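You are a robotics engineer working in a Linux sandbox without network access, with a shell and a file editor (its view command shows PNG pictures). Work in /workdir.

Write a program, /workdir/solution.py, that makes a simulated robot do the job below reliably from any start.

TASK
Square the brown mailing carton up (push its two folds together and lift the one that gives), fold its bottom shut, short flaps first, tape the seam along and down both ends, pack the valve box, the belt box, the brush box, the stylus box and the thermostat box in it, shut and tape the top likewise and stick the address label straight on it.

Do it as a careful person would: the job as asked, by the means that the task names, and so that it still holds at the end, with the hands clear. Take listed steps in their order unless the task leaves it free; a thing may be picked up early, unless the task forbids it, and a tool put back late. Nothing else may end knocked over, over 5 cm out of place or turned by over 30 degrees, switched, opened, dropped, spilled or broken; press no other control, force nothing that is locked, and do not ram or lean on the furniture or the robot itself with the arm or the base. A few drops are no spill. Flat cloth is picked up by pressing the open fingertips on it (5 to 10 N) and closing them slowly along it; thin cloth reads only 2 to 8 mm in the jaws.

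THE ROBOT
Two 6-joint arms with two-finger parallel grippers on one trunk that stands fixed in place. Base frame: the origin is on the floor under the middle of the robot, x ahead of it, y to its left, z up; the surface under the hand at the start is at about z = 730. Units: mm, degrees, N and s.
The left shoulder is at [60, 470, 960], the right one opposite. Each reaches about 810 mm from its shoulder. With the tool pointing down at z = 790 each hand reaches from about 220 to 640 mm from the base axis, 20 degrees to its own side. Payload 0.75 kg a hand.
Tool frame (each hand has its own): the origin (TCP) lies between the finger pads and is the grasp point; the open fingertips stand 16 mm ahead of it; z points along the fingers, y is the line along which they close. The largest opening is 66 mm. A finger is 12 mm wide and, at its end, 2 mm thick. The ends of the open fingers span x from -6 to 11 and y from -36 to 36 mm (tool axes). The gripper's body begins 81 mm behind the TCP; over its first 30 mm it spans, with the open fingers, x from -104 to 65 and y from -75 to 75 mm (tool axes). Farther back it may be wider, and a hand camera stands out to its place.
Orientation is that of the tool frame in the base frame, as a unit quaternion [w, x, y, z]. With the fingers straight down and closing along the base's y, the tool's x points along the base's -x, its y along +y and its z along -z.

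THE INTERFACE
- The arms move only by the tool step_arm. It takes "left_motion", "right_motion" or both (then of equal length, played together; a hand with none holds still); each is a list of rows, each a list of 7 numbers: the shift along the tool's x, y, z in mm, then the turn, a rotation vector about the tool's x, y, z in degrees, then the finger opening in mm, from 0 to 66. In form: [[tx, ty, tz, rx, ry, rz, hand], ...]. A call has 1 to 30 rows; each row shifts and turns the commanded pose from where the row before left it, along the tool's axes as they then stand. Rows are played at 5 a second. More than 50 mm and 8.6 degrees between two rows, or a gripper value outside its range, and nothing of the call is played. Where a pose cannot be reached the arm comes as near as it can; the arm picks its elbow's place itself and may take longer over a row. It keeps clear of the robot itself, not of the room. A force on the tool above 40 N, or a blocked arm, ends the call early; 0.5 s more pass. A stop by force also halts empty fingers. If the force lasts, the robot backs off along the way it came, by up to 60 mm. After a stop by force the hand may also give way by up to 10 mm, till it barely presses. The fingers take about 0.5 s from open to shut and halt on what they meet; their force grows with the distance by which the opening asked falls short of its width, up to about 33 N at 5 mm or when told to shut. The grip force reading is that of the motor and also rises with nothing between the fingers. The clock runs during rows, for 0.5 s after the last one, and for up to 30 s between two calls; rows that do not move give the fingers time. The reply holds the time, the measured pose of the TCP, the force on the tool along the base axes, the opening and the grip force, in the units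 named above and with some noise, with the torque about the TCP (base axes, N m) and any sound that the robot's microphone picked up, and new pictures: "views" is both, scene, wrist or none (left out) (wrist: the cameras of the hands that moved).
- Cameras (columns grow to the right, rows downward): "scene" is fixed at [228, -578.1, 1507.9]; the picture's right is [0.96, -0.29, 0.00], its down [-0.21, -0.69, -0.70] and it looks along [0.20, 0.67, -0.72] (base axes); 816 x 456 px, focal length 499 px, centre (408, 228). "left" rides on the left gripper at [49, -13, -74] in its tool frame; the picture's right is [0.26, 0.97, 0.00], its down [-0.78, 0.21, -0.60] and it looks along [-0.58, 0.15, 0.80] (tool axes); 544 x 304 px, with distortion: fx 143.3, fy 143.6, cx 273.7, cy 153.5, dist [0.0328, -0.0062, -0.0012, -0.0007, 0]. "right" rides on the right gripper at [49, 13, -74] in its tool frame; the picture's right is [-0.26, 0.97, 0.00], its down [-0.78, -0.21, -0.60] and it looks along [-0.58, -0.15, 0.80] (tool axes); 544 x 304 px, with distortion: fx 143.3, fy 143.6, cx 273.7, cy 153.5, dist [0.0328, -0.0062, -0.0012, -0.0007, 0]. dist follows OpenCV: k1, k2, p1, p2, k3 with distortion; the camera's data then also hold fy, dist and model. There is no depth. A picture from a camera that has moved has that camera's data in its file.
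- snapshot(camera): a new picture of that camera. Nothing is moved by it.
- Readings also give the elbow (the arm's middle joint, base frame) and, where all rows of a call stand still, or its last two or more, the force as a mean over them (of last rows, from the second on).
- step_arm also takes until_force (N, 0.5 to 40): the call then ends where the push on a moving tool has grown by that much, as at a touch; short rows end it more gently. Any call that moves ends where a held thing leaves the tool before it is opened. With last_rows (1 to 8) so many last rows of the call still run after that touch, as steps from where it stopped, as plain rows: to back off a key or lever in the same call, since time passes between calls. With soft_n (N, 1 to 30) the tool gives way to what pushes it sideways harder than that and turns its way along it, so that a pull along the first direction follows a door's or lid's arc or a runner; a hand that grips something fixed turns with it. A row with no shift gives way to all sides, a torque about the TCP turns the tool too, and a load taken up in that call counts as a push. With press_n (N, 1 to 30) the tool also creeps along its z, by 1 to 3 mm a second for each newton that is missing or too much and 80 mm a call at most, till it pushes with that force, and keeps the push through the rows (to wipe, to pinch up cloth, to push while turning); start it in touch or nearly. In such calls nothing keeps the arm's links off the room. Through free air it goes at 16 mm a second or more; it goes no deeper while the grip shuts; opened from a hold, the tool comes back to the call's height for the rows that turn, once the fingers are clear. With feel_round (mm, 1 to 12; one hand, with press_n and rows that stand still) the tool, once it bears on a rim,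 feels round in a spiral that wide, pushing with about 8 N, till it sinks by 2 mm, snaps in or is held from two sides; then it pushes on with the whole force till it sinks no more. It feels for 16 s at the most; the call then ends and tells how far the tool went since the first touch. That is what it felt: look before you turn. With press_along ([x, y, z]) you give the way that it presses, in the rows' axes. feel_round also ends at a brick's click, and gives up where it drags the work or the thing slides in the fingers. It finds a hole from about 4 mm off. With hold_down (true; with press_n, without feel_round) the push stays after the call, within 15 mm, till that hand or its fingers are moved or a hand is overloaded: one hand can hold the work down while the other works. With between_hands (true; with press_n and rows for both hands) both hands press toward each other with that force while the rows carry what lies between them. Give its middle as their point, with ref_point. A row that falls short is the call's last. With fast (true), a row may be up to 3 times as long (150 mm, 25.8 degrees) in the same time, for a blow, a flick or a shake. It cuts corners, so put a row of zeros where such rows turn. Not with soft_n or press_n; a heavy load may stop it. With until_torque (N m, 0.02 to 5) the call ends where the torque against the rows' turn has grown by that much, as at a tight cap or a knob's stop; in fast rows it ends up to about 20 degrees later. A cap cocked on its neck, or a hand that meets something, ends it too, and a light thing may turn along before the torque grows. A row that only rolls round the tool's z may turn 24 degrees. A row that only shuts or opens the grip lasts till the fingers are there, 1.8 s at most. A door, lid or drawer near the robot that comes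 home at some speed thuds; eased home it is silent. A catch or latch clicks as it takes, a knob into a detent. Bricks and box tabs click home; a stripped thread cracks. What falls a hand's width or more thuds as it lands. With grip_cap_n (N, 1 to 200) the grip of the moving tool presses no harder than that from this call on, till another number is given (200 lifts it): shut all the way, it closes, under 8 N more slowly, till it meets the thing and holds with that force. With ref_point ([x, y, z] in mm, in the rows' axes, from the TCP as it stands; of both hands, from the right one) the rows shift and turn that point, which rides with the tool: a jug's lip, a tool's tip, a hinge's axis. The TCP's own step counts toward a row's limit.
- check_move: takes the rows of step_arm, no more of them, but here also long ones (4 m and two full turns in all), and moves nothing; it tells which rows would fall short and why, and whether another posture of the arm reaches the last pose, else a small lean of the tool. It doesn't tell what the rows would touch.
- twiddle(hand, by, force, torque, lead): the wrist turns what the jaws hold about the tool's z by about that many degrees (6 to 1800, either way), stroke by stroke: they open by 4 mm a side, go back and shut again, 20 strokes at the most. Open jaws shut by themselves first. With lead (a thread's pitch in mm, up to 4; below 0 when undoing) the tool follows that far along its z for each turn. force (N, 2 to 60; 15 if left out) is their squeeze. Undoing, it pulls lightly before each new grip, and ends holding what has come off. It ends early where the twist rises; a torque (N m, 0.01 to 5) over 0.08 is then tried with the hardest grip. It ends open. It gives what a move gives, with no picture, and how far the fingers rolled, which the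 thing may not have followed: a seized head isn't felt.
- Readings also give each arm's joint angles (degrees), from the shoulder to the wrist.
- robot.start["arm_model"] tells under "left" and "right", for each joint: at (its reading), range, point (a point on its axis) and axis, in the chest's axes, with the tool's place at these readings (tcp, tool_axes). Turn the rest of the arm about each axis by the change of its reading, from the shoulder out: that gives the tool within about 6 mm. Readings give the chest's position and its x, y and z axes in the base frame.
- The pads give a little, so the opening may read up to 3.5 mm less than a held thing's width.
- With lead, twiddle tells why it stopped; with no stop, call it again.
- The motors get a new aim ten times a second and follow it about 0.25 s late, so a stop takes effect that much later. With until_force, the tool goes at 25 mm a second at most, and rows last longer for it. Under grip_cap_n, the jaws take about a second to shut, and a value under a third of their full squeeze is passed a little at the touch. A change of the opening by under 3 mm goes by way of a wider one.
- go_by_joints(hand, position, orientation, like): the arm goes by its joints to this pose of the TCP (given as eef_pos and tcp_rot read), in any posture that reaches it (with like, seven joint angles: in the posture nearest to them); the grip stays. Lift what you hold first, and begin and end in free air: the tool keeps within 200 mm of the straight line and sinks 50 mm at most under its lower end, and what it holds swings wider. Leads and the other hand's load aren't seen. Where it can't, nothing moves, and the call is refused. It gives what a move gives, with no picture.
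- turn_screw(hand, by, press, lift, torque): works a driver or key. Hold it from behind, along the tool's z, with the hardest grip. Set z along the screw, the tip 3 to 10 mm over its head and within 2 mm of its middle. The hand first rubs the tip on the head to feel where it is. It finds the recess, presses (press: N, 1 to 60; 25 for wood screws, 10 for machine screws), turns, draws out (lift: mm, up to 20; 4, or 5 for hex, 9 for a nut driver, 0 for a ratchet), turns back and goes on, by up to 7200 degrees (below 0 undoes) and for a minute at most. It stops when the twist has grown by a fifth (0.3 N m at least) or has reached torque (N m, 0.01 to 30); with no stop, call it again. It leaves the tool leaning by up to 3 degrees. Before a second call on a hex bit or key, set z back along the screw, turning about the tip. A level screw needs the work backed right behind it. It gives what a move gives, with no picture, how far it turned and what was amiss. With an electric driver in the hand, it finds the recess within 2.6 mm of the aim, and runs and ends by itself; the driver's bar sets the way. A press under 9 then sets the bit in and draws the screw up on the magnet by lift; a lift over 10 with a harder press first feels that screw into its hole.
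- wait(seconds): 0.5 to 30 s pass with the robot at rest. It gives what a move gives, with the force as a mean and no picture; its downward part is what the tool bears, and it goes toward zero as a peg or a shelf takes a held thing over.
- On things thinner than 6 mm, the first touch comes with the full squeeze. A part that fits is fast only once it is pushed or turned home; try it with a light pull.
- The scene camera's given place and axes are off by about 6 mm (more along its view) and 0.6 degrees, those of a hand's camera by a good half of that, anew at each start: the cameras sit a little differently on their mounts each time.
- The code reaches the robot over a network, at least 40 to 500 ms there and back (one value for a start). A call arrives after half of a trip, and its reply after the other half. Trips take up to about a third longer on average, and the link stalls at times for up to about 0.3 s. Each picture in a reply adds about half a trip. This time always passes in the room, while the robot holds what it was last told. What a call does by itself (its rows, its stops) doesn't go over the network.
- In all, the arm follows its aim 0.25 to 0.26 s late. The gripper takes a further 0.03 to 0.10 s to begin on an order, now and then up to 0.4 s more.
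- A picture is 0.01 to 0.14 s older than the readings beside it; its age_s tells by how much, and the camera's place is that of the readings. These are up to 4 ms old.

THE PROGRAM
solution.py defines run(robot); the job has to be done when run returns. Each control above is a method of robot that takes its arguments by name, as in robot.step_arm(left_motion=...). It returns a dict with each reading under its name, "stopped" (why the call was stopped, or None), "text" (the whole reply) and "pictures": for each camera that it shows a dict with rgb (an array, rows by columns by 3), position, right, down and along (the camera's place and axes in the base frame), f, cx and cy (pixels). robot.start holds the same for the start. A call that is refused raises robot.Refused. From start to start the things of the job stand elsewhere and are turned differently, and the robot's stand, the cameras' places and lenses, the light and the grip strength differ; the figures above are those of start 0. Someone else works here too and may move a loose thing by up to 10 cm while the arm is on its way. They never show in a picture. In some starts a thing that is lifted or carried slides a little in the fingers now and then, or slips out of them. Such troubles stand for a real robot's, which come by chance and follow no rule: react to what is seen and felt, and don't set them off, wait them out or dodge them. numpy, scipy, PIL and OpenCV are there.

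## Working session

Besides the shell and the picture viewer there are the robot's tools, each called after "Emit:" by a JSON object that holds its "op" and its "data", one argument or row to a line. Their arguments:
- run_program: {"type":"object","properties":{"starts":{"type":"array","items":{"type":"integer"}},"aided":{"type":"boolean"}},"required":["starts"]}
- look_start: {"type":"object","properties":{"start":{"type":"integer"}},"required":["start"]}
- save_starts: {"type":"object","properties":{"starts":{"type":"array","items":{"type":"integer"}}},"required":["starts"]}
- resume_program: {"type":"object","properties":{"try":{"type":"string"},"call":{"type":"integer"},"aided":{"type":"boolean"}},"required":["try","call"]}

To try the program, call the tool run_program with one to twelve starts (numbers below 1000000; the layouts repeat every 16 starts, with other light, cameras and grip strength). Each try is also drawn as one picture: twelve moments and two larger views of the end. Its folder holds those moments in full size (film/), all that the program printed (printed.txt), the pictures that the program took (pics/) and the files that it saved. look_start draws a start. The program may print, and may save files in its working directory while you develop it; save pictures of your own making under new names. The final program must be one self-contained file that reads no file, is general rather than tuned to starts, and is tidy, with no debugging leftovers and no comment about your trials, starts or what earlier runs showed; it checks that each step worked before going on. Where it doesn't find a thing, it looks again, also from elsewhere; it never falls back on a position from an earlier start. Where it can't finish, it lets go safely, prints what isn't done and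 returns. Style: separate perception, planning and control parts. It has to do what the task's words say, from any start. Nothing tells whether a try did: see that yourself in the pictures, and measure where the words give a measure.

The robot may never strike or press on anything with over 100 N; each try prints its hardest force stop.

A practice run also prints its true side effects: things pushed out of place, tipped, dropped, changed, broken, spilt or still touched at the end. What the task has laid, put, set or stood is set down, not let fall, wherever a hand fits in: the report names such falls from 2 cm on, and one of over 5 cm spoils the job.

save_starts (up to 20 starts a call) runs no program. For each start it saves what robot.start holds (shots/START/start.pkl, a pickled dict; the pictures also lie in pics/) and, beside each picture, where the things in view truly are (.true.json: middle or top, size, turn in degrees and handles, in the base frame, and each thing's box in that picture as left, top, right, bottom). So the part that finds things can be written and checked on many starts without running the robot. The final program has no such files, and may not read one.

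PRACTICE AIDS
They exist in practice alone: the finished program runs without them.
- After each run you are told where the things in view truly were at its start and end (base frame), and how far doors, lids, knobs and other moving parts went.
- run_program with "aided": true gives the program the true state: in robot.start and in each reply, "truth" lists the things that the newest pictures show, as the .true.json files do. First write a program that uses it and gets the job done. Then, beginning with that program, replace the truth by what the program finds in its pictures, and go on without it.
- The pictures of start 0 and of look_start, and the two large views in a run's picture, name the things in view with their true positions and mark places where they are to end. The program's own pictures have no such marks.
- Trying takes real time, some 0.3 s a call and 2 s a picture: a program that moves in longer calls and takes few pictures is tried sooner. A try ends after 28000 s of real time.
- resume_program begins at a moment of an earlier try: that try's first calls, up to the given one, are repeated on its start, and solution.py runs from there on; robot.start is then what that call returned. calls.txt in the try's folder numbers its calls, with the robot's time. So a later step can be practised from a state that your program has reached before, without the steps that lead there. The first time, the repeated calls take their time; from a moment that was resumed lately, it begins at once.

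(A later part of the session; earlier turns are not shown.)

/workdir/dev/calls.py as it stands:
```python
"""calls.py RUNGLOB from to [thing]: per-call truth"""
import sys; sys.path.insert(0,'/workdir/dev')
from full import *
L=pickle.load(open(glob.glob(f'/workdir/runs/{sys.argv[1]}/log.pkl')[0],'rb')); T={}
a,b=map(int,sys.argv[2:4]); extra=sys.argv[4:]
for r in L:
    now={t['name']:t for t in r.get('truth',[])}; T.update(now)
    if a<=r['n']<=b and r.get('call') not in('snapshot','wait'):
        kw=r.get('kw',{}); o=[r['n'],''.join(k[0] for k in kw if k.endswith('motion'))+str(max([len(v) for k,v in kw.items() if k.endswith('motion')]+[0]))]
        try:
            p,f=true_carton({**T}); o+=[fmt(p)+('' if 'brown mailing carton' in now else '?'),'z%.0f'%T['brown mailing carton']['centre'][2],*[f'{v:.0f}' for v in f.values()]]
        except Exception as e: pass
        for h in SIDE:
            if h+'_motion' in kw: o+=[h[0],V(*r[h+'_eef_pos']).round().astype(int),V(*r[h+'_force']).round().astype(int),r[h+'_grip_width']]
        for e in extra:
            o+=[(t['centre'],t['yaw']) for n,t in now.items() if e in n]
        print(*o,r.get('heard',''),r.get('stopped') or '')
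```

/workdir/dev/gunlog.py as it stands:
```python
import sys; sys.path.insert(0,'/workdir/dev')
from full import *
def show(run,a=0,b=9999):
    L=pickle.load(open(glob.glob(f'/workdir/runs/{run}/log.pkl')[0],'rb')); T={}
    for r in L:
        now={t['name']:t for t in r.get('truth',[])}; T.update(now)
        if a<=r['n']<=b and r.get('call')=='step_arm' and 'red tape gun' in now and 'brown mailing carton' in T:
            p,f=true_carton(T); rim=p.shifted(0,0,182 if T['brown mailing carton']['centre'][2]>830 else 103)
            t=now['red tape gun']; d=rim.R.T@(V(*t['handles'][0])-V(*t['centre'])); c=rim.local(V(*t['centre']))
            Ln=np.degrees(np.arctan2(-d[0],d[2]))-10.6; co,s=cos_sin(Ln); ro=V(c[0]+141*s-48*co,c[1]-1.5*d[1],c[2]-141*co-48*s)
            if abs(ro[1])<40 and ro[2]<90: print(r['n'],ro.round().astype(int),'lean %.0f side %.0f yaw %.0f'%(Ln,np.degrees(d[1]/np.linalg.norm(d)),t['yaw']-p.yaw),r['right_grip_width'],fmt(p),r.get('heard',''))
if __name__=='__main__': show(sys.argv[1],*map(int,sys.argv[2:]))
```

Emit:
{"op": "run_program", "data": {
  "starts": [1,2,4,7,9,11,12,15],
  "aided": true
}}

```text
start 1: the program ran to its end; ended at 340 s after 175 calls; force stops 0; side effects: order gun is still touched; picture: runs/062_start1/film.png
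truly, at the start (base frame, mm): brown mailing carton middle [476.0, 92.0, 732.0], turned -97.0 degrees; valve box middle [419.0, 458.0, 758.0], turned 91.0 degrees; brown mailing carton inside top [432.0, 97.0, 813.0], turned -97.0 degrees; belt box middle [534.0, 471.0, 751.0], turned 91.0 degrees; brush box middle [426.0, 335.0, 753.0], turned 91.0 degrees; stylus box middle [542.0, 371.0, 750.0], turned 91.0 degrees; thermostat box middle [529.0, 287.0, 755.0], turned 91.0 degrees; address label middle [659.0, -230.0, 805.0], turned -90.0 degrees; brown mailing carton back bottom flap middle [367.0, -56.0, 741.0], turned to 0.0 degrees (shut 90.0, open 0.0); brown mailing carton right bottom flap middle [367.0, -87.0, 735.0], turned to -0.0 degrees (shut 90.0, open 0.0); brown mailing carton front bottom flap middle [386.0, 103.0, 732.0], turned to 0.0 degrees (shut 90.0, open 0.0); brown mailing carton back wall middle [457.0, -67.0, 741.0], turned to 178.0 degrees (shut 90.0, open 0.0); brown mailing carton left bottom flap middle [393.0, 132.0, 738.0], turned to 0.0 degrees (shut 90.0, open 0.0); brown mailing carton right wall middle [454.0, -97.0, 735.0], turned to 2.0 degrees (shut 90.0, open 0.0); brown mailing carton left wall middle [480.0, 122.0, 738.0], turned to 2.0 degrees (shut 90.0, open 0.0); order board middle [487.0, 382.0, 734.0], turned 1.0 degrees
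truly, at the end (base frame, mm): brown mailing carton middle [345.0, -55.0, 861.0], turned -79.0 degrees; brown mailing carton inside top [425.0, -38.0, 906.0], turned -79.0 degrees; belt box middle [534.0, 471.0, 751.0], turned 91.0 degrees; brush box middle [426.0, 335.0, 753.0], turned 91.0 degrees; stylus box middle [542.0, 371.0, 750.0], turned 91.0 degrees; thermostat box middle [529.0, 287.0, 755.0], turned 91.0 degrees; address label middle [659.0, -230.0, 805.0], turned -90.0 degrees; red tape gun middle [478.0, -150.0, 1212.0], turned 108.0 degrees; brown mailing carton front bottom flap middle [374.0, -49.0, 940.0], turned to 47.2 degrees (shut 90.0, open 0.0); brown mailing carton back bottom flap middle [491.0, -31.0, 950.0], turned to 21.4 degrees (shut 90.0, open 0.0); brown mailing carton left bottom flap middle [410.0, 28.0, 905.0], turned to 94.3 degrees (shut 90.0, open 0.0); brown mailing carton right bottom flap middle [441.0, -111.0, 910.0], turned to 87.7 degrees (shut 90.0, open 0.0); brown mailing carton left wall middle [403.0, 69.0, 861.0], turned to 88.0 degrees (shut 90.0, open 0.0); brown mailing carton back wall middle [506.0, -28.0, 861.0], turned to 92.0 degrees (shut 90.0, open 0.0); brown mailing carton right wall middle [448.0, -151.0, 861.0], turned to 88.0 degrees (shut 90.0, open 0.0); brown mailing carton left top flap middle [403.0, 69.0, 774.0], turned to 0.0 degrees (shut 90.0, open 0.0)
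truly, parts that move: brown mailing carton back bottom flap turns from 90 (shut) to 0 (open) degrees: 0 at the start, -59.6 to 41.1 on the way, 21.4 at the end; brown mailing carton right bottom flap turns from 90 (shut) to 0 (open) degrees: -0 at the start, -0 to 142.4 on the way, 87.7 at the end; brown mailing carton front bottom flap turns from 90 (shut) to 0 (open) degrees: 0 at the start, -50.8 to 90.4 on the way, 47.2 at the end; brown mailing carton back wall turns from 90 (shut) to 0 (open) degrees: 178 at the start, 45 to 178 on the way, 92 at the end; brown mailing carton left bottom flap turns from 90 (shut) to 0 (open) degrees: 0 at the start, 0 to 156.2 on the way, 94.3 at the end; brown mailing carton right wall turns from 90 (shut) to 0 (open) degrees: 2 at the start, 2 to 135 on the way, 88 at the end; brown mailing carton left wall turns from 90 (shut) to 0 (open) degrees: 2 at the start, 2 to 95.3 on the way, 88 at the end; brown mailing carton left top flap turns from 90 (shut) to 0 (open) degrees: 0 at the start, 0 to 0 on the way, 0 at the end
FAILED tape the bottom Trouble('the tape gun does not get round the corner')

start 2: the program ran to its end; ended at 86 s after 60 calls; force stops 1, the hardest at 42 N; side effects: none; picture: runs/062_start2/film.png
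truly, at the start (base frame, mm): brown mailing carton middle [327.0, -16.0, 732.0], turned -93.0 degrees; valve box middle [292.0, 283.0, 758.0], turned 178.0 degrees; brown mailing carton inside top [283.0, -14.0, 813.0], turned -93.0 degrees; belt box middle [287.0, 400.0, 751.0], turned 178.0 degrees; brush box middle [415.0, 282.0, 753.0], turned 178.0 degrees; stylus box middle [387.0, 400.0, 750.0], turned 178.0 degrees; thermostat box middle [471.0, 382.0, 755.0], turned 178.0 degrees; address label middle [509.0, -280.0, 805.0], turned -90.0 degrees; brown mailing carton left wall middle [329.0, 14.0, 738.0], turned to 2.0 degrees (shut 90.0, open 0.0); brown mailing carton left bottom flap middle [241.0, 18.0, 738.0], turned to 0.0 degrees (shut 90.0, open 0.0); brown mailing carton front bottom flap middle [236.0, -11.0, 732.0], turned to 0.0 degrees (shut 90.0, open 0.0); brown mailing carton left top flap middle [416.0, 9.0, 738.0], turned to 0.0 degrees (shut 90.0, open 0.0); order board middle [373.0, 346.0, 734.0], turned 88.0 degrees; brown mailing carton front top flap middle [418.0, -22.0, 732.0], turned to 0.0 degrees (shut 90.0, open 0.0); brown mailing carton back wall middle [318.0, -176.0, 741.0], turned to 178.0 degrees (shut 90.0, open 0.0); brown mailing carton back bottom flap middle [227.0, -171.0, 741.0], turned to 0.0 degrees (shut 90.0, open 0.0)
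truly, at the end (base frame, mm): brown mailing carton middle [327.0, -16.0, 732.0], turned -93.0 degrees; valve box middle [292.0, 283.0, 758.0], turned 178.0 degrees; brown mailing carton inside top [283.0, -14.0, 813.0], turned -93.0 degrees; belt box middle [287.0, 400.0, 751.0], turned 178.0 degrees; brush box middle [415.0, 282.0, 753.0], turned 178.0 degrees; stylus box middle [387.0, 400.0, 750.0], turned 178.0 degrees; thermostat box middle [471.0, 382.0, 755.0], turned 178.0 degrees; address label middle [509.0, -280.0, 805.0], turned -90.0 degrees; red tape gun middle [374.0, -430.0, 759.0], turned 4.0 degrees; brown mailing carton left wall middle [329.0, 14.0, 738.0], turned to 2.0 degrees (shut 90.0, open 0.0); brown mailing carton right wall middle [317.0, -206.0, 735.0], turned to 2.0 degrees (shut 90.0, open 0.0); brown mailing carton back wall middle [318.0, -176.0, 741.0], turned to 178.0 degrees (shut 90.0, open 0.0); brown mailing carton left bottom flap middle [241.0, 18.0, 738.0], turned to 0.0 degrees (shut 90.0, open 0.0); brown mailing carton left top flap middle [416.0, 9.0, 738.0], turned to 0.0 degrees (shut 90.0, open 0.0); brown mailing carton right top flap middle [404.0, -211.0, 735.0], turned to -0.0 degrees (shut 90.0, open 0.0); brown mailing carton back top flap middle [409.0, -181.0, 741.0], turned to 0.0 degrees (shut 90.0, open 0.0)
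truly, parts that move: brown mailing carton left wall turns from 90 (shut) to 0 (open) degrees: 2 at the start, 2 to 2 on the way, 2 at the end; brown mailing carton left bottom flap turns from 90 (shut) to 0 (open) degrees: 0 at the start, 0 to 0 on the way, 0 at the end; brown mailing carton front bottom flap turns from 90 (shut) to 0 (open) degrees: 0 at the start, 0 to 0 on the way, 0 at the end; brown mailing carton left top flap turns from 90 (shut) to 0 (open) degrees: 0 at the start, 0 to 0 on the way, 0 at the end; brown mailing carton front top flap turns from 90 (shut) to 0 (open) degrees: 0 at the start, 0 to 0 on the way, 0 at the end; brown mailing carton back wall turns from 90 (shut) to 0 (open) degrees: 178 at the start, 178 to 178 on the way, 178 at the end; brown mailing carton back bottom flap turns from 90 (shut) to 0 (open) degrees: 0 at the start, 0 to 0 on the way, 0 at the end; brown mailing carton back top flap turns from 90 (shut) to 0 (open) degrees: 0 at the start, 0 to 0 on the way, 0 at the end
FAILED square the carton up Trouble('stopped in row 9 (right hand): the force on the tool passed its limit at 42 N (the readings are from after the stop); the commanded pose is now the measured one')

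start 4: the program ran to its end; ended at 393 s after 213 calls; force stops 0; side effects: none; picture: runs/062_start4/film.png
truly, at the start (base frame, mm): brown mailing carton middle [361.0, 41.0, 732.0], turned -97.0 degrees; valve box middle [292.0, 395.0, 758.0], turned 121.0 degrees; brown mailing carton inside top [317.0, 47.0, 813.0], turned -97.0 degrees; belt box middle [387.0, 463.0, 751.0], turned 121.0 degrees; brush box middle [359.0, 292.0, 753.0], turned 121.0 degrees; stylus box middle [442.0, 380.0, 750.0], turned 121.0 degrees; thermostat box middle [473.0, 300.0, 755.0], turned 121.0 degrees; address label middle [559.0, -280.0, 805.0], turned -90.0 degrees; order board middle [389.0, 362.0, 734.0], turned 31.0 degrees; brown mailing carton front bottom flap middle [271.0, 53.0, 732.0], turned to 0.0 degrees (shut 90.0, open 0.0); brown mailing carton left bottom flap middle [278.0, 83.0, 738.0], turned to 0.0 degrees (shut 90.0, open 0.0); brown mailing carton back bottom flap middle [250.0, -105.0, 741.0], turned to 0.0 degrees (shut 90.0, open 0.0); brown mailing carton back wall middle [341.0, -117.0, 741.0], turned to 178.0 degrees (shut 90.0, open 0.0); brown mailing carton left wall middle [365.0, 71.0, 738.0], turned to 2.0 degrees (shut 90.0, open 0.0); brown mailing carton left top flap middle [452.0, 60.0, 738.0], turned to 0.0 degrees (shut 90.0, open 0.0); brown mailing carton front top flap middle [452.0, 30.0, 732.0], turned to 0.0 degrees (shut 90.0, open 0.0)
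truly, at the end (base frame, mm): brown mailing carton middle [382.0, -40.0, 861.0], turned -44.0 degrees; valve box middle [292.0, 395.0, 758.0], turned 121.0 degrees; brown mailing carton inside top [439.0, 18.0, 906.0], turned -44.0 degrees; belt box middle [387.0, 463.0, 751.0], turned 121.0 degrees; brush box middle [359.0, 292.0, 753.0], turned 121.0 degrees; stylus box middle [442.0, 380.0, 750.0], turned 121.0 degrees; thermostat box middle [473.0, 300.0, 755.0], turned 121.0 degrees; address label middle [559.0, -280.0, 805.0], turned -90.0 degrees; brown mailing carton left bottom flap middle [387.0, 67.0, 891.0], turned to 114.8 degrees (shut 90.0, open 0.0); brown mailing carton left wall middle [361.0, 94.0, 861.0], turned to 87.3 degrees (shut 90.0, open 0.0); brown mailing carton back bottom flap middle [513.0, 85.0, 949.0], turned to -25.4 degrees (shut 90.0, open 0.0); brown mailing carton front bottom flap middle [405.0, -17.0, 937.0], turned to 52.5 degrees (shut 90.0, open 0.0); brown mailing carton back wall middle [501.0, 72.0, 861.0], turned to 92.7 degrees (shut 90.0, open 0.0); brown mailing carton right bottom flap middle [494.0, -33.0, 911.0], turned to 85.4 degrees (shut 90.0, open 0.0); brown mailing carton left top flap middle [361.0, 94.0, 774.0], turned to -0.0 degrees (shut 90.0, open 0.0); brown mailing carton right wall middle [522.0, -62.0, 861.0], turned to 87.3 degrees (shut 90.0, open 0.0)
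truly, parts that move: brown mailing carton front bottom flap turns from 90 (shut) to 0 (open) degrees: 0 at the start, -50.4 to 90.5 on the way, 52.5 at the end; brown mailing carton left bottom flap turns from 90 (shut) to 0 (open) degrees: 0 at the start, 0 to 156.3 on the way, 114.8 at the end; brown mailing carton back bottom flap turns from 90 (shut) to 0 (open) degrees: 0 at the start, -61.1 to 33.8 on the way, -25.4 at the end; brown mailing carton back wall turns from 90 (shut) to 0 (open) degrees: 178 at the start, 45.7 to 178 on the way, 92.7 at the end; brown mailing carton left wall turns from 90 (shut) to 0 (open) degrees: 2 at the start, 2 to 134.3 on the way, 87.3 at the end; brown mailing carton left top flap turns from 90 (shut) to 0 (open) degrees: 0 at the start, 0 to 0 on the way, -0 at the end; brown mailing carton front top flap turns from 90 (shut) to 0 (open) degrees: 0 at the start, -0.8 to 8.2 on the way, -0.8 at the end; brown mailing carton back top flap turns from 90 (shut) to 0 (open) degrees: 0 at the start, 0 to 4.2 on the way, 3 at the end
FAILED turn the carton over Trouble('the right hand cannot reach [538. -85. 932.]')

start 7: the program ran to its end; ended at 420 s after 201 calls; force stops 0; side effects: order gun is still touched; picture: runs/062_start7/film.png
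truly, at the start (base frame, mm): valve box middle [430.0, 458.0, 758.0], turned 98.0 degrees; brown mailing carton inside top [445.0, 105.0, 813.0], turned -90.0 degrees; belt box middle [543.0, 484.0, 751.0], turned 98.0 degrees; brush box middle [451.0, 337.0, 753.0], turned 98.0 degrees; stylus box middle [562.0, 386.0, 750.0], turned 98.0 degrees; thermostat box middle [559.0, 301.0, 755.0], turned 98.0 degrees; address label middle [659.0, -230.0, 805.0], turned -90.0 degrees; brown mailing carton back bottom flap middle [399.0, -55.0, 741.0], turned to 0.0 degrees (shut 90.0, open 0.0); brown mailing carton right bottom flap middle [403.0, -85.0, 735.0], turned to -0.0 degrees (shut 90.0, open 0.0); brown mailing carton front bottom flap middle [399.0, 105.0, 732.0], turned to 0.0 degrees (shut 90.0, open 0.0); brown mailing carton left bottom flap middle [403.0, 135.0, 738.0], turned to 0.0 degrees (shut 90.0, open 0.0); brown mailing carton back wall middle [490.0, -55.0, 741.0], turned to 178.0 degrees (shut 90.0, open 0.0); brown mailing carton right wall middle [490.0, -85.0, 735.0], turned to 2.0 degrees (shut 90.0, open 0.0); brown mailing carton left wall middle [490.0, 135.0, 738.0], turned to 2.0 degrees (shut 90.0, open 0.0); order board middle [506.0, 390.0, 734.0], turned 8.0 degrees; brown mailing carton back top flap middle [581.0, -55.0, 741.0], turned to 0.0 degrees (shut 90.0, open 0.0)
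truly, at the end (base frame, mm): brown mailing carton middle [470.0, -91.0, 861.0], turned -26.0 degrees; stylus box middle [562.0, 386.0, 750.0], turned 98.0 degrees; thermostat box middle [559.0, 301.0, 755.0], turned 98.0 degrees; address label middle [659.0, -230.0, 805.0], turned -90.0 degrees; red tape gun middle [395.0, -529.0, 1334.0], turned -71.0 degrees; brown mailing carton back bottom flap middle [556.0, 68.0, 949.0], turned to -24.7 degrees (shut 90.0, open 0.0); brown mailing carton left bottom flap middle [441.0, 13.0, 891.0], turned to 114.8 degrees (shut 90.0, open 0.0); brown mailing carton left wall middle [409.0, 31.0, 861.0], turned to 87.3 degrees (shut 90.0, open 0.0); brown mailing carton back wall middle [549.0, 53.0, 861.0], turned to 92.7 degrees (shut 90.0, open 0.0); brown mailing carton front bottom flap middle [484.0, -62.0, 937.0], turned to 51.6 degrees (shut 90.0, open 0.0); brown mailing carton left top flap middle [409.0, 31.0, 774.0], turned to -0.0 degrees (shut 90.0, open 0.0); brown mailing carton right bottom flap middle [574.0, -49.0, 912.0], turned to 85.3 degrees (shut 90.0, open 0.0); order board middle [506.0, 390.0, 734.0], turned 8.0 degrees; brown mailing carton back top flap middle [548.0, 52.0, 770.0], turned to 1.2 degrees (shut 90.0, open 0.0)
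truly, parts that move: brown mailing carton back bottom flap turns from 90 (shut) to 0 (open) degrees: 0 at the start, -60.7 to 31.3 on the way, -24.7 at the end; brown mailing carton right bottom flap turns from 90 (shut) to 0 (open) degrees: -0 at the start, -0.1 to 141.5 on the way, 85.3 at the end; brown mailing carton front bottom flap turns from 90 (shut) to 0 (open) degrees: 0 at the start, -56 to 90.7 on the way, 51.6 at the end; brown mailing carton left bottom flap turns from 90 (shut) to 0 (open) degrees: 0 at the start, 0 to 156.8 on the way, 114.8 at the end; brown mailing carton back wall turns from 90 (shut) to 0 (open) degrees: 178 at the start, 45 to 178 on the way, 92.7 at the end; brown mailing carton right wall turns from 90 (shut) to 0 (open) degrees: 2 at the start, 2 to 135 on the way, 87.3 at the end; brown mailing carton left wall turns from 90 (shut) to 0 (open) degrees: 2 at the start, 2 to 102.8 on the way, 87.3 at the end; brown mailing carton back top flap turns from 90 (shut) to 0 (open) degrees: 0 at the start, -1.3 to 7.6 on the way, 1.2 at the end
FAILED turn the carton over Trouble('the right hand cannot reach [637. -94. 932.]')

start 9: the program ran to its end; ended at 318 s after 174 calls; force stops 0; side effects: order gun is still touched; picture: runs/062_start9/film.png
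truly, at the start (base frame, mm): brown mailing carton middle [390.0, 55.0, 732.0], turned -90.0 degrees; valve box middle [315.0, 469.0, 758.0], turned 87.0 degrees; brown mailing carton inside top [345.0, 55.0, 813.0], turned -90.0 degrees; belt box middle [431.0, 473.0, 751.0], turned 87.0 degrees; brush box middle [313.0, 346.0, 753.0], turned 87.0 degrees; stylus box middle [431.0, 373.0, 750.0], turned 87.0 degrees; thermostat box middle [412.0, 290.0, 755.0], turned 87.0 degrees; address label middle [559.0, -280.0, 805.0], turned -90.0 degrees; order board middle [377.0, 388.0, 734.0], turned -3.0 degrees; brown mailing carton back bottom flap middle [299.0, -105.0, 741.0], turned to 0.0 degrees (shut 90.0, open 0.0); brown mailing carton front bottom flap middle [299.0, 55.0, 732.0], turned to 0.0 degrees (shut 90.0, open 0.0); brown mailing carton back wall middle [390.0, -105.0, 741.0], turned to 178.0 degrees (shut 90.0, open 0.0); brown mailing carton left bottom flap middle [303.0, 85.0, 738.0], turned to 0.0 degrees (shut 90.0, open 0.0); brown mailing carton left wall middle [390.0, 85.0, 738.0], turned to 2.0 degrees (shut 90.0, open 0.0); brown mailing carton back top flap middle [481.0, -105.0, 741.0], turned to 0.0 degrees (shut 90.0, open 0.0); brown mailing carton front top flap middle [481.0, 55.0, 732.0], turned to 0.0 degrees (shut 90.0, open 0.0)
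truly, at the end (base frame, mm): brown mailing carton middle [310.0, -74.0, 861.0], turned -53.0 degrees; valve box middle [315.0, 469.0, 758.0], turned 87.0 degrees; brown mailing carton inside top [375.0, -24.0, 906.0], turned -53.0 degrees; belt box middle [431.0, 473.0, 751.0], turned 87.0 degrees; brush box middle [313.0, 346.0, 753.0], turned 87.0 degrees; stylus box middle [431.0, 373.0, 750.0], turned 87.0 degrees; thermostat box middle [412.0, 290.0, 755.0], turned 87.0 degrees; address label middle [559.0, -280.0, 805.0], turned -90.0 degrees; red tape gun middle [460.0, -114.0, 1204.0], turned 44.0 degrees; brown mailing carton front bottom flap middle [336.0, -54.0, 936.0], turned to 53.3 degrees (shut 90.0, open 0.0); brown mailing carton back bottom flap middle [419.0, 0.0, 937.0], turned to 52.9 degrees (shut 90.0, open 0.0); brown mailing carton left bottom flap middle [333.0, 29.0, 905.0], turned to 94.2 degrees (shut 90.0, open 0.0); brown mailing carton right bottom flap middle [421.0, -83.0, 909.0], turned to 88.8 degrees (shut 90.0, open 0.0); brown mailing carton left wall middle [310.0, 63.0, 861.0], turned to 87.6 degrees (shut 90.0, open 0.0); brown mailing carton back wall middle [445.0, 20.0, 861.0], turned to 92.4 degrees (shut 90.0, open 0.0); brown mailing carton right wall middle [445.0, -116.0, 861.0], turned to 87.6 degrees (shut 90.0, open 0.0)
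truly, parts that move: brown mailing carton back bottom flap turns from 90 (shut) to 0 (open) degrees: 0 at the start, -68.7 to 90.4 on the way, 52.9 at the end; brown mailing carton front bottom flap turns from 90 (shut) to 0 (open) degrees: 0 at the start, -38.9 to 90.4 on the way, 53.3 at the end; brown mailing carton back wall turns from 90 (shut) to 0 (open) degrees: 178 at the start, 45 to 178 on the way, 92.4 at the end; brown mailing carton left bottom flap turns from 90 (shut) to 0 (open) degrees: 0 at the start, 0 to 156 on the way, 94.2 at the end; brown mailing carton left wall turns from 90 (shut) to 0 (open) degrees: 2 at the start, 2 to 103.9 on the way, 87.6 at the end; brown mailing carton back top flap turns from 90 (shut) to 0 (open) degrees: 0 at the start, -0.9 to 1.4 on the way, 0.8 at the end; brown mailing carton front top flap turns from 90 (shut) to 0 (open) degrees: 0 at the start, -1.9 to 1.4 on the way, 0.4 at the end; brown mailing carton left top flap turns from 90 (shut) to 0 (open) degrees: 0 at the start, 0 to 0 on the way, -0 at the end
FAILED tape the bottom Trouble('the tape gun does not get round the corner')

start 11: the program ran to its end; ended at 157 s after 95 calls; force stops 0; side effects: none; picture: runs/062_start11/film.png
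truly, at the start (base frame, mm): valve box middle [432.0, 454.0, 758.0], turned 16.0 degrees; brown mailing carton inside top [400.0, 25.0, 813.0], turned -123.0 degrees; belt box middle [475.0, 346.0, 751.0], turned 16.0 degrees; brush box middle [315.0, 416.0, 753.0], turned 16.0 degrees; stylus box middle [380.0, 313.0, 750.0], turned 16.0 degrees; thermostat box middle [295.0, 303.0, 755.0], turned 16.0 degrees; address label middle [550.0, -327.0, 805.0], turned -91.0 degrees; order board middle [376.0, 369.0, 734.0], turned -74.0 degrees; brown mailing carton back bottom flap middle [273.0, -82.0, 741.0], turned to 0.0 degrees (shut 90.0, open 0.0); brown mailing carton back wall middle [349.0, -133.0, 741.0], turned to 178.0 degrees (shut 90.0, open 0.0); brown mailing carton front bottom flap middle [361.0, 51.0, 732.0], turned to 0.0 degrees (shut 90.0, open 0.0); brown mailing carton left bottom flap middle [381.0, 74.0, 738.0], turned to 0.0 degrees (shut 90.0, open 0.0); brown mailing carton left wall middle [454.0, 26.0, 738.0], turned to 2.0 degrees (shut 90.0, open 0.0); brown mailing carton right bottom flap middle [260.0, -110.0, 735.0], turned to -0.0 degrees (shut 90.0, open 0.0); brown mailing carton right wall middle [333.0, -158.0, 735.0], turned to 2.0 degrees (shut 90.0, open 0.0); brown mailing carton back top flap middle [426.0, -183.0, 741.0], turned to 0.0 degrees (shut 90.0, open 0.0)
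truly, at the end (base frame, mm): brown mailing carton middle [386.0, 96.0, 732.0], turned -69.0 degrees; valve box middle [432.0, 454.0, 758.0], turned 16.0 degrees; belt box middle [475.0, 346.0, 751.0], turned 16.0 degrees; brush box middle [315.0, 416.0, 753.0], turned 16.0 degrees; stylus box middle [380.0, 313.0, 750.0], turned 16.0 degrees; thermostat box middle [295.0, 303.0, 755.0], turned 16.0 degrees; address label middle [550.0, -327.0, 805.0], turned -91.0 degrees; brown mailing carton back bottom flap middle [312.0, 33.0, 892.0], turned to 0.1 degrees (shut 90.0, open 0.0); brown mailing carton left bottom flap middle [270.0, 155.0, 812.0], turned to 0.0 degrees (shut 90.0, open 0.0); brown mailing carton right bottom flap middle [349.0, -54.0, 812.0], turned to 1.4 degrees (shut 90.0, open 0.0); brown mailing carton back wall middle [397.0, 65.0, 892.0], turned to 102.0 degrees (shut 90.0, open 0.0); brown mailing carton left wall middle [352.0, 186.0, 812.0], turned to 78.0 degrees (shut 90.0, open 0.0); brown mailing carton right wall middle [431.0, -24.0, 812.0], turned to 78.0 degrees (shut 90.0, open 0.0); brown mailing carton left top flap middle [434.0, 217.0, 812.0], turned to 0.0 degrees (shut 90.0, open 0.0); brown mailing carton back top flap middle [483.0, 98.0, 892.0], turned to 0.1 degrees (shut 90.0, open 0.0)
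truly, parts that move: brown mailing carton back bottom flap turns from 90 (shut) to 0 (open) degrees: 0 at the start, 0 to 0.1 on the way, 0.1 at the end; brown mailing carton back wall turns from 90 (shut) to 0 (open) degrees: 178 at the start, 45 to 178 on the way, 102 at the end; brown mailing carton front bottom flap turns from 90 (shut) to 0 (open) degrees: 0 at the start, 0 to 0.5 on the way, 0.5 at the end; brown mailing carton left bottom flap turns from 90 (shut) to 0 (open) degrees: 0 at the start, 0 to 0 on the way, 0 at the end; brown mailing carton left wall turns from 90 (shut) to 0 (open) degrees: 2 at the start, 2 to 95.5 on the way, 78 at the end; brown mailing carton right bottom flap turns from 90 (shut) to 0 (open) degrees: -0 at the start, -0 to 1.9 on the way, 1.4 at the end; brown mailing carton right wall turns from 90 (shut) to 0 (open) degrees: 2 at the start, 2 to 135 on the way, 78 at the end; brown mailing carton back top flap turns from 90 (shut) to 0 (open) degrees: 0 at the start, 0 to 0.1 on the way, 0.1 at the end
FAILED stand it on its top flaps Trouble('the carton is not to be seen as it should be')

start 12: the program ran to its end; ended at 849 s after 436 calls; force stops 0; side effects: order gun is still touched; picture: runs/062_start12/film.png
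truly, at the start (base frame, mm): brown mailing carton middle [310.0, 18.0, 732.0], turned -94.0 degrees; valve box middle [422.0, 444.0, 758.0], turned 11.0 degrees; brown mailing carton inside top [266.0, 21.0, 813.0], turned -94.0 degrees; belt box middle [453.0, 332.0, 751.0], turned 11.0 degrees; brush box middle [302.0, 418.0, 753.0], turned 11.0 degrees; stylus box middle [356.0, 309.0, 750.0], turned 11.0 degrees; thermostat box middle [270.0, 308.0, 755.0], turned 11.0 degrees; address label middle [492.0, -262.0, 805.0], turned -95.0 degrees; brown mailing carton left top flap middle [399.0, 43.0, 738.0], turned to 0.0 degrees (shut 90.0, open 0.0); brown mailing carton left wall middle [312.0, 48.0, 738.0], turned to 2.0 degrees (shut 90.0, open 0.0); brown mailing carton front top flap middle [401.0, 12.0, 732.0], turned to 0.0 degrees (shut 90.0, open 0.0); brown mailing carton left bottom flap middle [225.0, 54.0, 738.0], turned to 0.0 degrees (shut 90.0, open 0.0); brown mailing carton back wall middle [300.0, -141.0, 741.0], turned to 178.0 degrees (shut 90.0, open 0.0); brown mailing carton back top flap middle [391.0, -147.0, 741.0], turned to 0.0 degrees (shut 90.0, open 0.0); brown mailing carton front bottom flap middle [219.0, 24.0, 732.0], turned to 0.0 degrees (shut 90.0, open 0.0); brown mailing carton back bottom flap middle [209.0, -135.0, 741.0], turned to 0.0 degrees (shut 90.0, open 0.0)
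truly, at the end (base frame, mm): brown mailing carton middle [454.0, 5.0, 782.0], turned -57.0 degrees; belt box middle [443.0, -69.0, 749.0], turned 123.0 degrees; stylus box middle [390.0, -116.0, 748.0], turned 122.0 degrees; address label middle [492.0, -262.0, 805.0], turned -95.0 degrees; red tape gun middle [455.0, -137.0, 1180.0], turned 57.0 degrees; brown mailing carton front top flap middle [452.0, 3.0, 874.0], turned to 3.6 degrees (shut 90.0, open 0.0); brown mailing carton back top flap middle [345.0, -69.0, 858.0], turned to 51.4 degrees (shut 90.0, open 0.0); brown mailing carton left top flap middle [348.0, 20.0, 832.0], turned to 86.5 degrees (shut 90.0, open 0.0); brown mailing carton right top flap middle [424.0, -101.0, 831.0], turned to 88.0 degrees (shut 90.0, open 0.0); brown mailing carton left wall middle [325.0, 53.0, 782.0], turned to 88.9 degrees (shut 90.0, open 0.0); brown mailing carton back wall middle [318.0, -86.0, 782.0], turned to 91.1 degrees (shut 90.0, open 0.0); brown mailing carton right wall middle [446.0, -135.0, 782.0], turned to 88.9 degrees (shut 90.0, open 0.0); brown mailing carton right bottom flap middle [424.0, -101.0, 735.0], turned to 89.7 degrees (shut 90.0, open 0.0); carton leaflet middle [706.0, -93.0, 863.0], turned -91.0 degrees; label feeder middle [518.0, -265.0, 767.0], turned -95.0 degrees
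truly, parts that move: brown mailing carton left top flap turns from 90 (shut) to 0 (open) degrees: 0 at the start, 0 to 130.8 on the way, 86.5 at the end; brown mailing carton left wall turns from 90 (shut) to 0 (open) degrees: 2 at the start, 2 to 98.2 on the way, 88.9 at the end; brown mailing carton front top flap turns from 90 (shut) to 0 (open) degrees: 0 at the start, -96.9 to 36.4 on the way, 3.6 at the end; brown mailing carton left bottom flap turns from 90 (shut) to 0 (open) degrees: 0 at the start, 0 to 155.8 on the way, 89.8 at the end; brown mailing carton back wall turns from 90 (shut) to 0 (open) degrees: 178 at the start, 45 to 178 on the way, 91.1 at the end; brown mailing carton back top flap turns from 90 (shut) to 0 (open) degrees: 0 at the start, -93.3 to 90.3 on the way, 51.4 at the end; brown mailing carton front bottom flap turns from 90 (shut) to 0 (open) degrees: 0 at the start, -47 to 90.4 on the way, 90 at the end; brown mailing carton back bottom flap turns from 90 (shut) to 0 (open) degrees: 0 at the start, -60.3 to 90.3 on the way, 90 at the end
FAILED tape the top Trouble('the tape gun does not get round the corner')

start 15: the program ran to its end; ended at 343 s after 187 calls; force stops 0; side effects: order gun is still touched; picture: runs/062_start15/film.png
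truly, at the start (base frame, mm): brown mailing carton middle [316.0, 78.0, 732.0], turned -95.0 degrees; valve box middle [355.0, 464.0, 758.0], turned 87.0 degrees; brown mailing carton inside top [271.0, 82.0, 813.0], turned -95.0 degrees; belt box middle [472.0, 468.0, 751.0], turned 87.0 degrees; brush box middle [353.0, 341.0, 753.0], turned 87.0 degrees; stylus box middle [471.0, 368.0, 750.0], turned 87.0 degrees; thermostat box middle [452.0, 285.0, 755.0], turned 87.0 degrees; address label middle [509.0, -280.0, 805.0], turned -90.0 degrees; brown mailing carton left wall middle [318.0, 108.0, 738.0], turned to 2.0 degrees (shut 90.0, open 0.0); brown mailing carton front bottom flap middle [225.0, 87.0, 732.0], turned to 0.0 degrees (shut 90.0, open 0.0); brown mailing carton left bottom flap middle [231.0, 116.0, 738.0], turned to 0.0 degrees (shut 90.0, open 0.0); brown mailing carton back wall middle [301.0, -81.0, 741.0], turned to 178.0 degrees (shut 90.0, open 0.0); brown mailing carton back bottom flap middle [210.0, -72.0, 741.0], turned to 0.0 degrees (shut 90.0, open 0.0); brown mailing carton front top flap middle [407.0, 70.0, 732.0], turned to 0.0 degrees (shut 90.0, open 0.0); brown mailing carton left top flap middle [405.0, 100.0, 738.0], turned to 0.0 degrees (shut 90.0, open 0.0); brown mailing carton back top flap middle [392.0, -89.0, 741.0], turned to 0.0 degrees (shut 90.0, open 0.0)
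truly, at the end (base frame, mm): brown mailing carton middle [305.0, 3.0, 861.0], turned -61.0 degrees; valve box middle [355.0, 464.0, 758.0], turned 87.0 degrees; brown mailing carton inside top [377.0, 42.0, 906.0], turned -61.0 degrees; belt box middle [472.0, 468.0, 751.0], turned 87.0 degrees; brush box middle [353.0, 341.0, 753.0], turned 87.0 degrees; stylus box middle [471.0, 368.0, 750.0], turned 87.0 degrees; thermostat box middle [452.0, 285.0, 755.0], turned 87.0 degrees; address label middle [509.0, -280.0, 805.0], turned -90.0 degrees; red tape gun middle [444.0, -146.0, 1205.0], turned 50.0 degrees; brown mailing carton front bottom flap middle [334.0, 18.0, 936.0], turned to 53.3 degrees (shut 90.0, open 0.0); brown mailing carton back bottom flap middle [442.0, 73.0, 951.0], turned to 14.7 degrees (shut 90.0, open 0.0); brown mailing carton right bottom flap middle [413.0, -22.0, 911.0], turned to 86.2 degrees (shut 90.0, open 0.0); brown mailing carton left bottom flap middle [343.0, 102.0, 905.0], turned to 94.0 degrees (shut 90.0, open 0.0); brown mailing carton right wall middle [432.0, -58.0, 861.0], turned to 88.3 degrees (shut 90.0, open 0.0); brown mailing carton back wall middle [451.0, 78.0, 861.0], turned to 91.7 degrees (shut 90.0, open 0.0); brown mailing carton left wall middle [324.0, 138.0, 861.0], turned to 88.3 degrees (shut 90.0, open 0.0)
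truly, parts that move: brown mailing carton left wall turns from 90 (shut) to 0 (open) degrees: 2 at the start, 2 to 135 on the way, 88.3 at the end; brown mailing carton front bottom flap turns from 90 (shut) to 0 (open) degrees: 0 at the start, -50.5 to 90.4 on the way, 53.3 at the end; brown mailing carton left bottom flap turns from 90 (shut) to 0 (open) degrees: 0 at the start, 0 to 156.1 on the way, 94 at the end; brown mailing carton back wall turns from 90 (shut) to 0 (open) degrees: 178 at the start, 45 to 178 on the way, 91.7 at the end; brown mailing carton back bottom flap turns from 90 (shut) to 0 (open) degrees: 0 at the start, -60.4 to 36 on the way, 14.7 at the end; brown mailing carton front top flap turns from 90 (shut) to 0 (open) degrees: 0 at the start, 0 to 9.3 on the way, 0.9 at the end; brown mailing carton left top flap turns from 90 (shut) to 0 (open) degrees: 0 at the start, 0 to 0 on the way, 0 at the end; brown mailing carton back top flap turns from 90 (shut) to 0 (open) degrees: 0 at the start, -0.6 to 1.1 on the way, -0.6 at the end
FAILED tape the bottom Trouble('the tape gun does not get round the corner')
```

```bash
cd /workdir; grep -h -e '-- short' -e '-- long' runs/062*/dev.txt | cut -c1-130; echo; tail -8 runs/062_start2/dev.txt | cut -c1-150; python3 dev/calls.py 062_start2 46 52; echo;  tail -12 runs/062_start11/dev.txt | cut -c1-150; python3 dev/calls.py 062_start11 66 84; echo; grep -A30 'STEP 6' runs/062_start9/dev.txt | cut -c1-150;  python3 dev/gunlog.py 062_start9
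```

```text
  104 -- short l dp [3. 5. 0.] F [ 3. -8.  4.] 30.0 r dp [ 4.  6. 17.] F [ 3. 16.  8.] 29.7
  113 -- long l dp [27. 16. 11.] F [ 9.  0. 13.] 0.2 r dp [-11.   4.   5.] F [-2. -0. 15.] 0.0
  104 -- short l dp [0. 3. 1.] F [  0. -11.   5.] 29.9 r dp [ 1.  8. 15.] F [ 5. 20.  7.] 29.5
  126 -- long l dp [12.  7.  8.] F [ 2.  2. 18.] 0.0 r dp [-17.   8.   5.] F [ 0.  7. 12.] 0.2
  356 -- short l dp [ 4. -3.  4.] F [-2. -2.  6.] 29.9 r dp [ 4.  5. 12.] F [ 4. 16.  3.] 29.4
  367 -- long l dp [-4. -3.  4.] F [-4.  1. 29.] 0.0 r dp [-10.   5.   4.] F [-3. -2. 12.] 0.2
  371 -- long l dp [36.  3. 33.] F [14. -4. 31.] 0.0 r dp [-14.   6.   4.] F [-5. -2. 14.] 0.2
  102 -- short l dp [1. 0. 1.] F [  2. -11.   6.] 29.8 r dp [-0.  7. 16.] F [ 3. 18.  7.] 29.5
  124 -- long l dp [28. 12. 15.] F [10. -0. 19.] 0.0 r dp [-21.   5.   5.] F [-3. -0. 14.] 0.1
  106 -- short l dp [3. 1. 1.] F [  1. -10.   7.] 30.1 r dp [ 2.  9. 15.] F [ 4. 18.  8.] 29.5
  129 -- long l dp [26. 12. 16.] F [ 8.  2. 22.] 0.0 r dp [-16.   7.   4.] F [-2.  3. 15.] 0.0
  106 -- short l dp [ 4.  5. -0.] F [  4. -10.   6.] 29.8 r dp [ 5.  5. 18.] F [ 4. 17.  7.] 29.3
  115 -- long l dp [26. 14. 17.] F [ 6. -1. 18.] 0.0 r dp [-10.   2.   4.] F [-2.  2. 11.] 0.0
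  103 -- short l dp [ 3.  1. -1.] F [  2. -10.   4.] 30.1 r dp [ 2.  6. 13.] F [ 3. 18.  7.] 29.6
  112 -- long l dp [14.  3. 10.] F [ 2.  2. 19.] 0.1 r dp [-17.   9.   6.] F [-2.  5. 14.] 0.0

STEP 0 find the things call 0 t=0
STEP 1 square the carton up call 35 t=57
  39 see FLAT (315,-96,-93.2) 0.92 216 guess (316,-95,-93.3) true (322,-96,-93.0)
  45 see FLAT (316,-98,-93.0) 0.89 128 guess (315,-96,-93.1) true (322,-96,-93.0)
Trouble with "square the carton up": stopped in row 9 (right hand): the force on the tool passed its limit at 42 N (the readings are from after the st
FAILED Trouble('stopped in row 9 (right hand): the force on the tool passed its limit at 42 N (the readings are from after the stop); the commanded po
46 lr9 (323,-96,-93.0) z732 88 l [333 111 750] [-1  2  0] 59.7 r [ 301 -316  744] [-6 -4 15] 60.2  stopped in row 9 (right hand): the force on the tool passed its limit at 42 N (the readings are from after the stop); the commanded pose is now the measured one
47 l1 (323,-96,-93.0) z732 88 l [336 109 776] [ 5 -5 -4] 60.1  
48 l3 (323,-96,-93.0) z732 88 l [335 110 825] [ 0  1 -5] 60.1  
49 l3 (323,-96,-93.0) z732 88 l [334 112 877] [ 0  0 -5] 60.1  
50 l3 (323,-96,-93.0) z732 88 l [332 112 927] [ 0 -1 -4] 60.1  
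51 l3 (323,-96,-93.0) z732 88 l [332 113 977] [ 0  0 -4] 60.1  
52 l3 (323,-96,-93.0) z732 88 l [ 331  115 1027] [-1  0 -4] 60.1  

  59 see FLAT (373,-78,-91.6) 0.92 133 guess (373,-77,-92.0) true (373,-77,-92.0)
  60 -- touch l dp [-0.  4.  1.] F [-7.  7.  6.] 59.6 r dp [-0.  0. -1.] F [-3. -2.  3.] 60.2
  61 -- lift l dp [2. 3. 1.] F [ 3. 11. 10.] 60.0 r dp [-1. 10.  1.] F [  3. -16.  -6.] 59.9
  64 -- up l dp [4. 9. 2.] F [-2. 10.  8.] 60.0 r dp [ 4. -9.  5.] F [-13. -20.  16.] 61.1
  67 -- bent l dp [1. 1. 6.] F [ 0. -1. -2.] 60.0 r dp [ 1. -3.  1.] F [-5. -9.  6.] 60.2
  73 carton (380,42,-91.6) -2 0.88 183 guess (376,33,-92.0) true (380,41,-91.0) -1
STEP 2 stand it on its top flaps call 73 t=120
  85 carton NOT FOUND true (392,80,-69.0) 12
  89 carton NOT FOUND true (392,80,-69.0) 12
  93 carton NOT FOUND true (392,80,-69.0) 12
Trouble with "stand it on its top flaps": the carton is not to be seen as it should be
FAILED Trouble('the carton is not to be seen as it should be') ['attempt:204', 'stand:116', 'see_carton:67']
66 r17 (379,43,-91.0) z732 -6 r [378  14 854] [-7 -9  7] 60.2  
68 r23 (380,41,-91.0) z732 -1 r [ 370 -176  892] [ 5  3 -3] 60.2  
69 r7 (380,41,-91.0) z732 -1 r [ 367 -246 1003] [ 0  1 -4] 60.2  
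70 lr8 (380,41,-91.0) z732 -1 l [ 260  228 1098] [ 4 -2  3] 0.0 r [ 269 -169 1097] [ 0  1 -4] 0.1  
74 lr20 (380,41,-91.0) z732 -1 l [382 224 965] [ 0 -1  2] 40.2 r [ 358 -132  958] [0 1 2] 40.1  
75 lr5 (380,41,-91.0) z732 -1 l [386 208 830] [-3  2  4] 40.2 r [ 362 -114  827] [-2 -2  4] 40.1  
76 lr7 (382,44,-91.0) z732 -1 l [387 186 831] [-4 20  4] 40.2 r [364 -91 827] [ -3 -21   5] 40.1  
77 lr25 (335,8,-59.0) z813 -39 0 0 0 0 l [361 195 918] [ 3  2 -5] 40.2 r [385 -45 923] [-6 -4  3] 40.1  
78 lr7 (351,19,-64.0) z792 -40 0 0 0 0 l [362 193 888] [-3  3  5] 39.7 r [388 -46 892] [-4 -4  4] 40.1  
79 lr6 (392,80,-69.0) z732 12 l [360 228 887] [ 3 -2 -6] 40.1 r [416 -91 886] [ 7  4 -6] 40.1  
80 lr5 (392,80,-69.0) z732 12 l [ 356  237 1023] [ 0 -1 -4] 40.1 r [ 418 -101 1019] [ 0  0 -3] 40.1  
81 lr3 (392,80,-69.0) z732 12 l [ 338  242 1091] [ 1  0 -3] 0.0 r [ 398 -110 1116] [-1  1 -4] 0.0  
82 lr26 (392,80,-69.0) z732 12 l [ 234  254 1155] [ 1 -1 -3] 0.0 r [ 279 -141 1154] [ 1  0 -3] 0.0  

STEP 6 tape the bottom call 119 t=230
  132 carton (380,-32,-54.7) -1 40 66 0.84 260 guess (380,-30,-54.8) true (380,-29,-52.0) 2 94 88 53 52
  137 -- held bB=90 fB=90 lB=94 rB=90 lT=0 bW=92 lW=88 rW=88 l dp [-4.  4.  1.] F [-0. -3. 14.] 65.6 r dp [ 1.  0. -0.] F [4. 2. 2.] 0.0
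  140 carton (381,-32,-55.5) -1 71 75 0.78 104 guess (380,-32,-54.7) true (382,-27,-52.0) 2 94 90 90 90
  143 see GUN (403,-416,8.4) 0.76 75 guess (408,-414,9.2) true (415,-410,10.0)
  147 see GUN (405,-415,8.3) 0.84 81 guess (403,-416,8.4) true (415,-410,10.0)
  159 -- (126, -50, -8, -5.5) 100 -1 -48 [0. 0. 0.] 23.7 None [ 6.3 -2.3 -2.2]
  160 -- (126, -25, -8, -5.5) 98 -3 -27 [0.  0.7 0. ] 23.7 None [  2.9  -2.6 -11.9]
  161 -- (126, -6, -8, -5.5) 96 -1 -8 [0.  2.4 0. ] 23.6 None [  2.6  -3.  -10.7]
  162 -- (126, 22, -8, -1) 116 3 19 [0.  3.1 0. ] 21.9 None [ 0.3 -0.1 -9.2]
  163 -- (100, 20, -8, -1) 97 6 24 [0.  1.5 0. ] 21.9 None [ 5.7  4.2 -3.1]
  164 -- (60, 12, -6, -1, 9.0) 62 -17 -17 [ 0.  -2.2  0. ] 21.6 None [-3.2 -5.1 -3.1]
Trouble with "tape the bottom": the tape gun does not get round the corner
FAILED Trouble('the tape gun does not get round the corner') ['attempt:204', 'tape:153', 'tape:419', 'roll:401']
```

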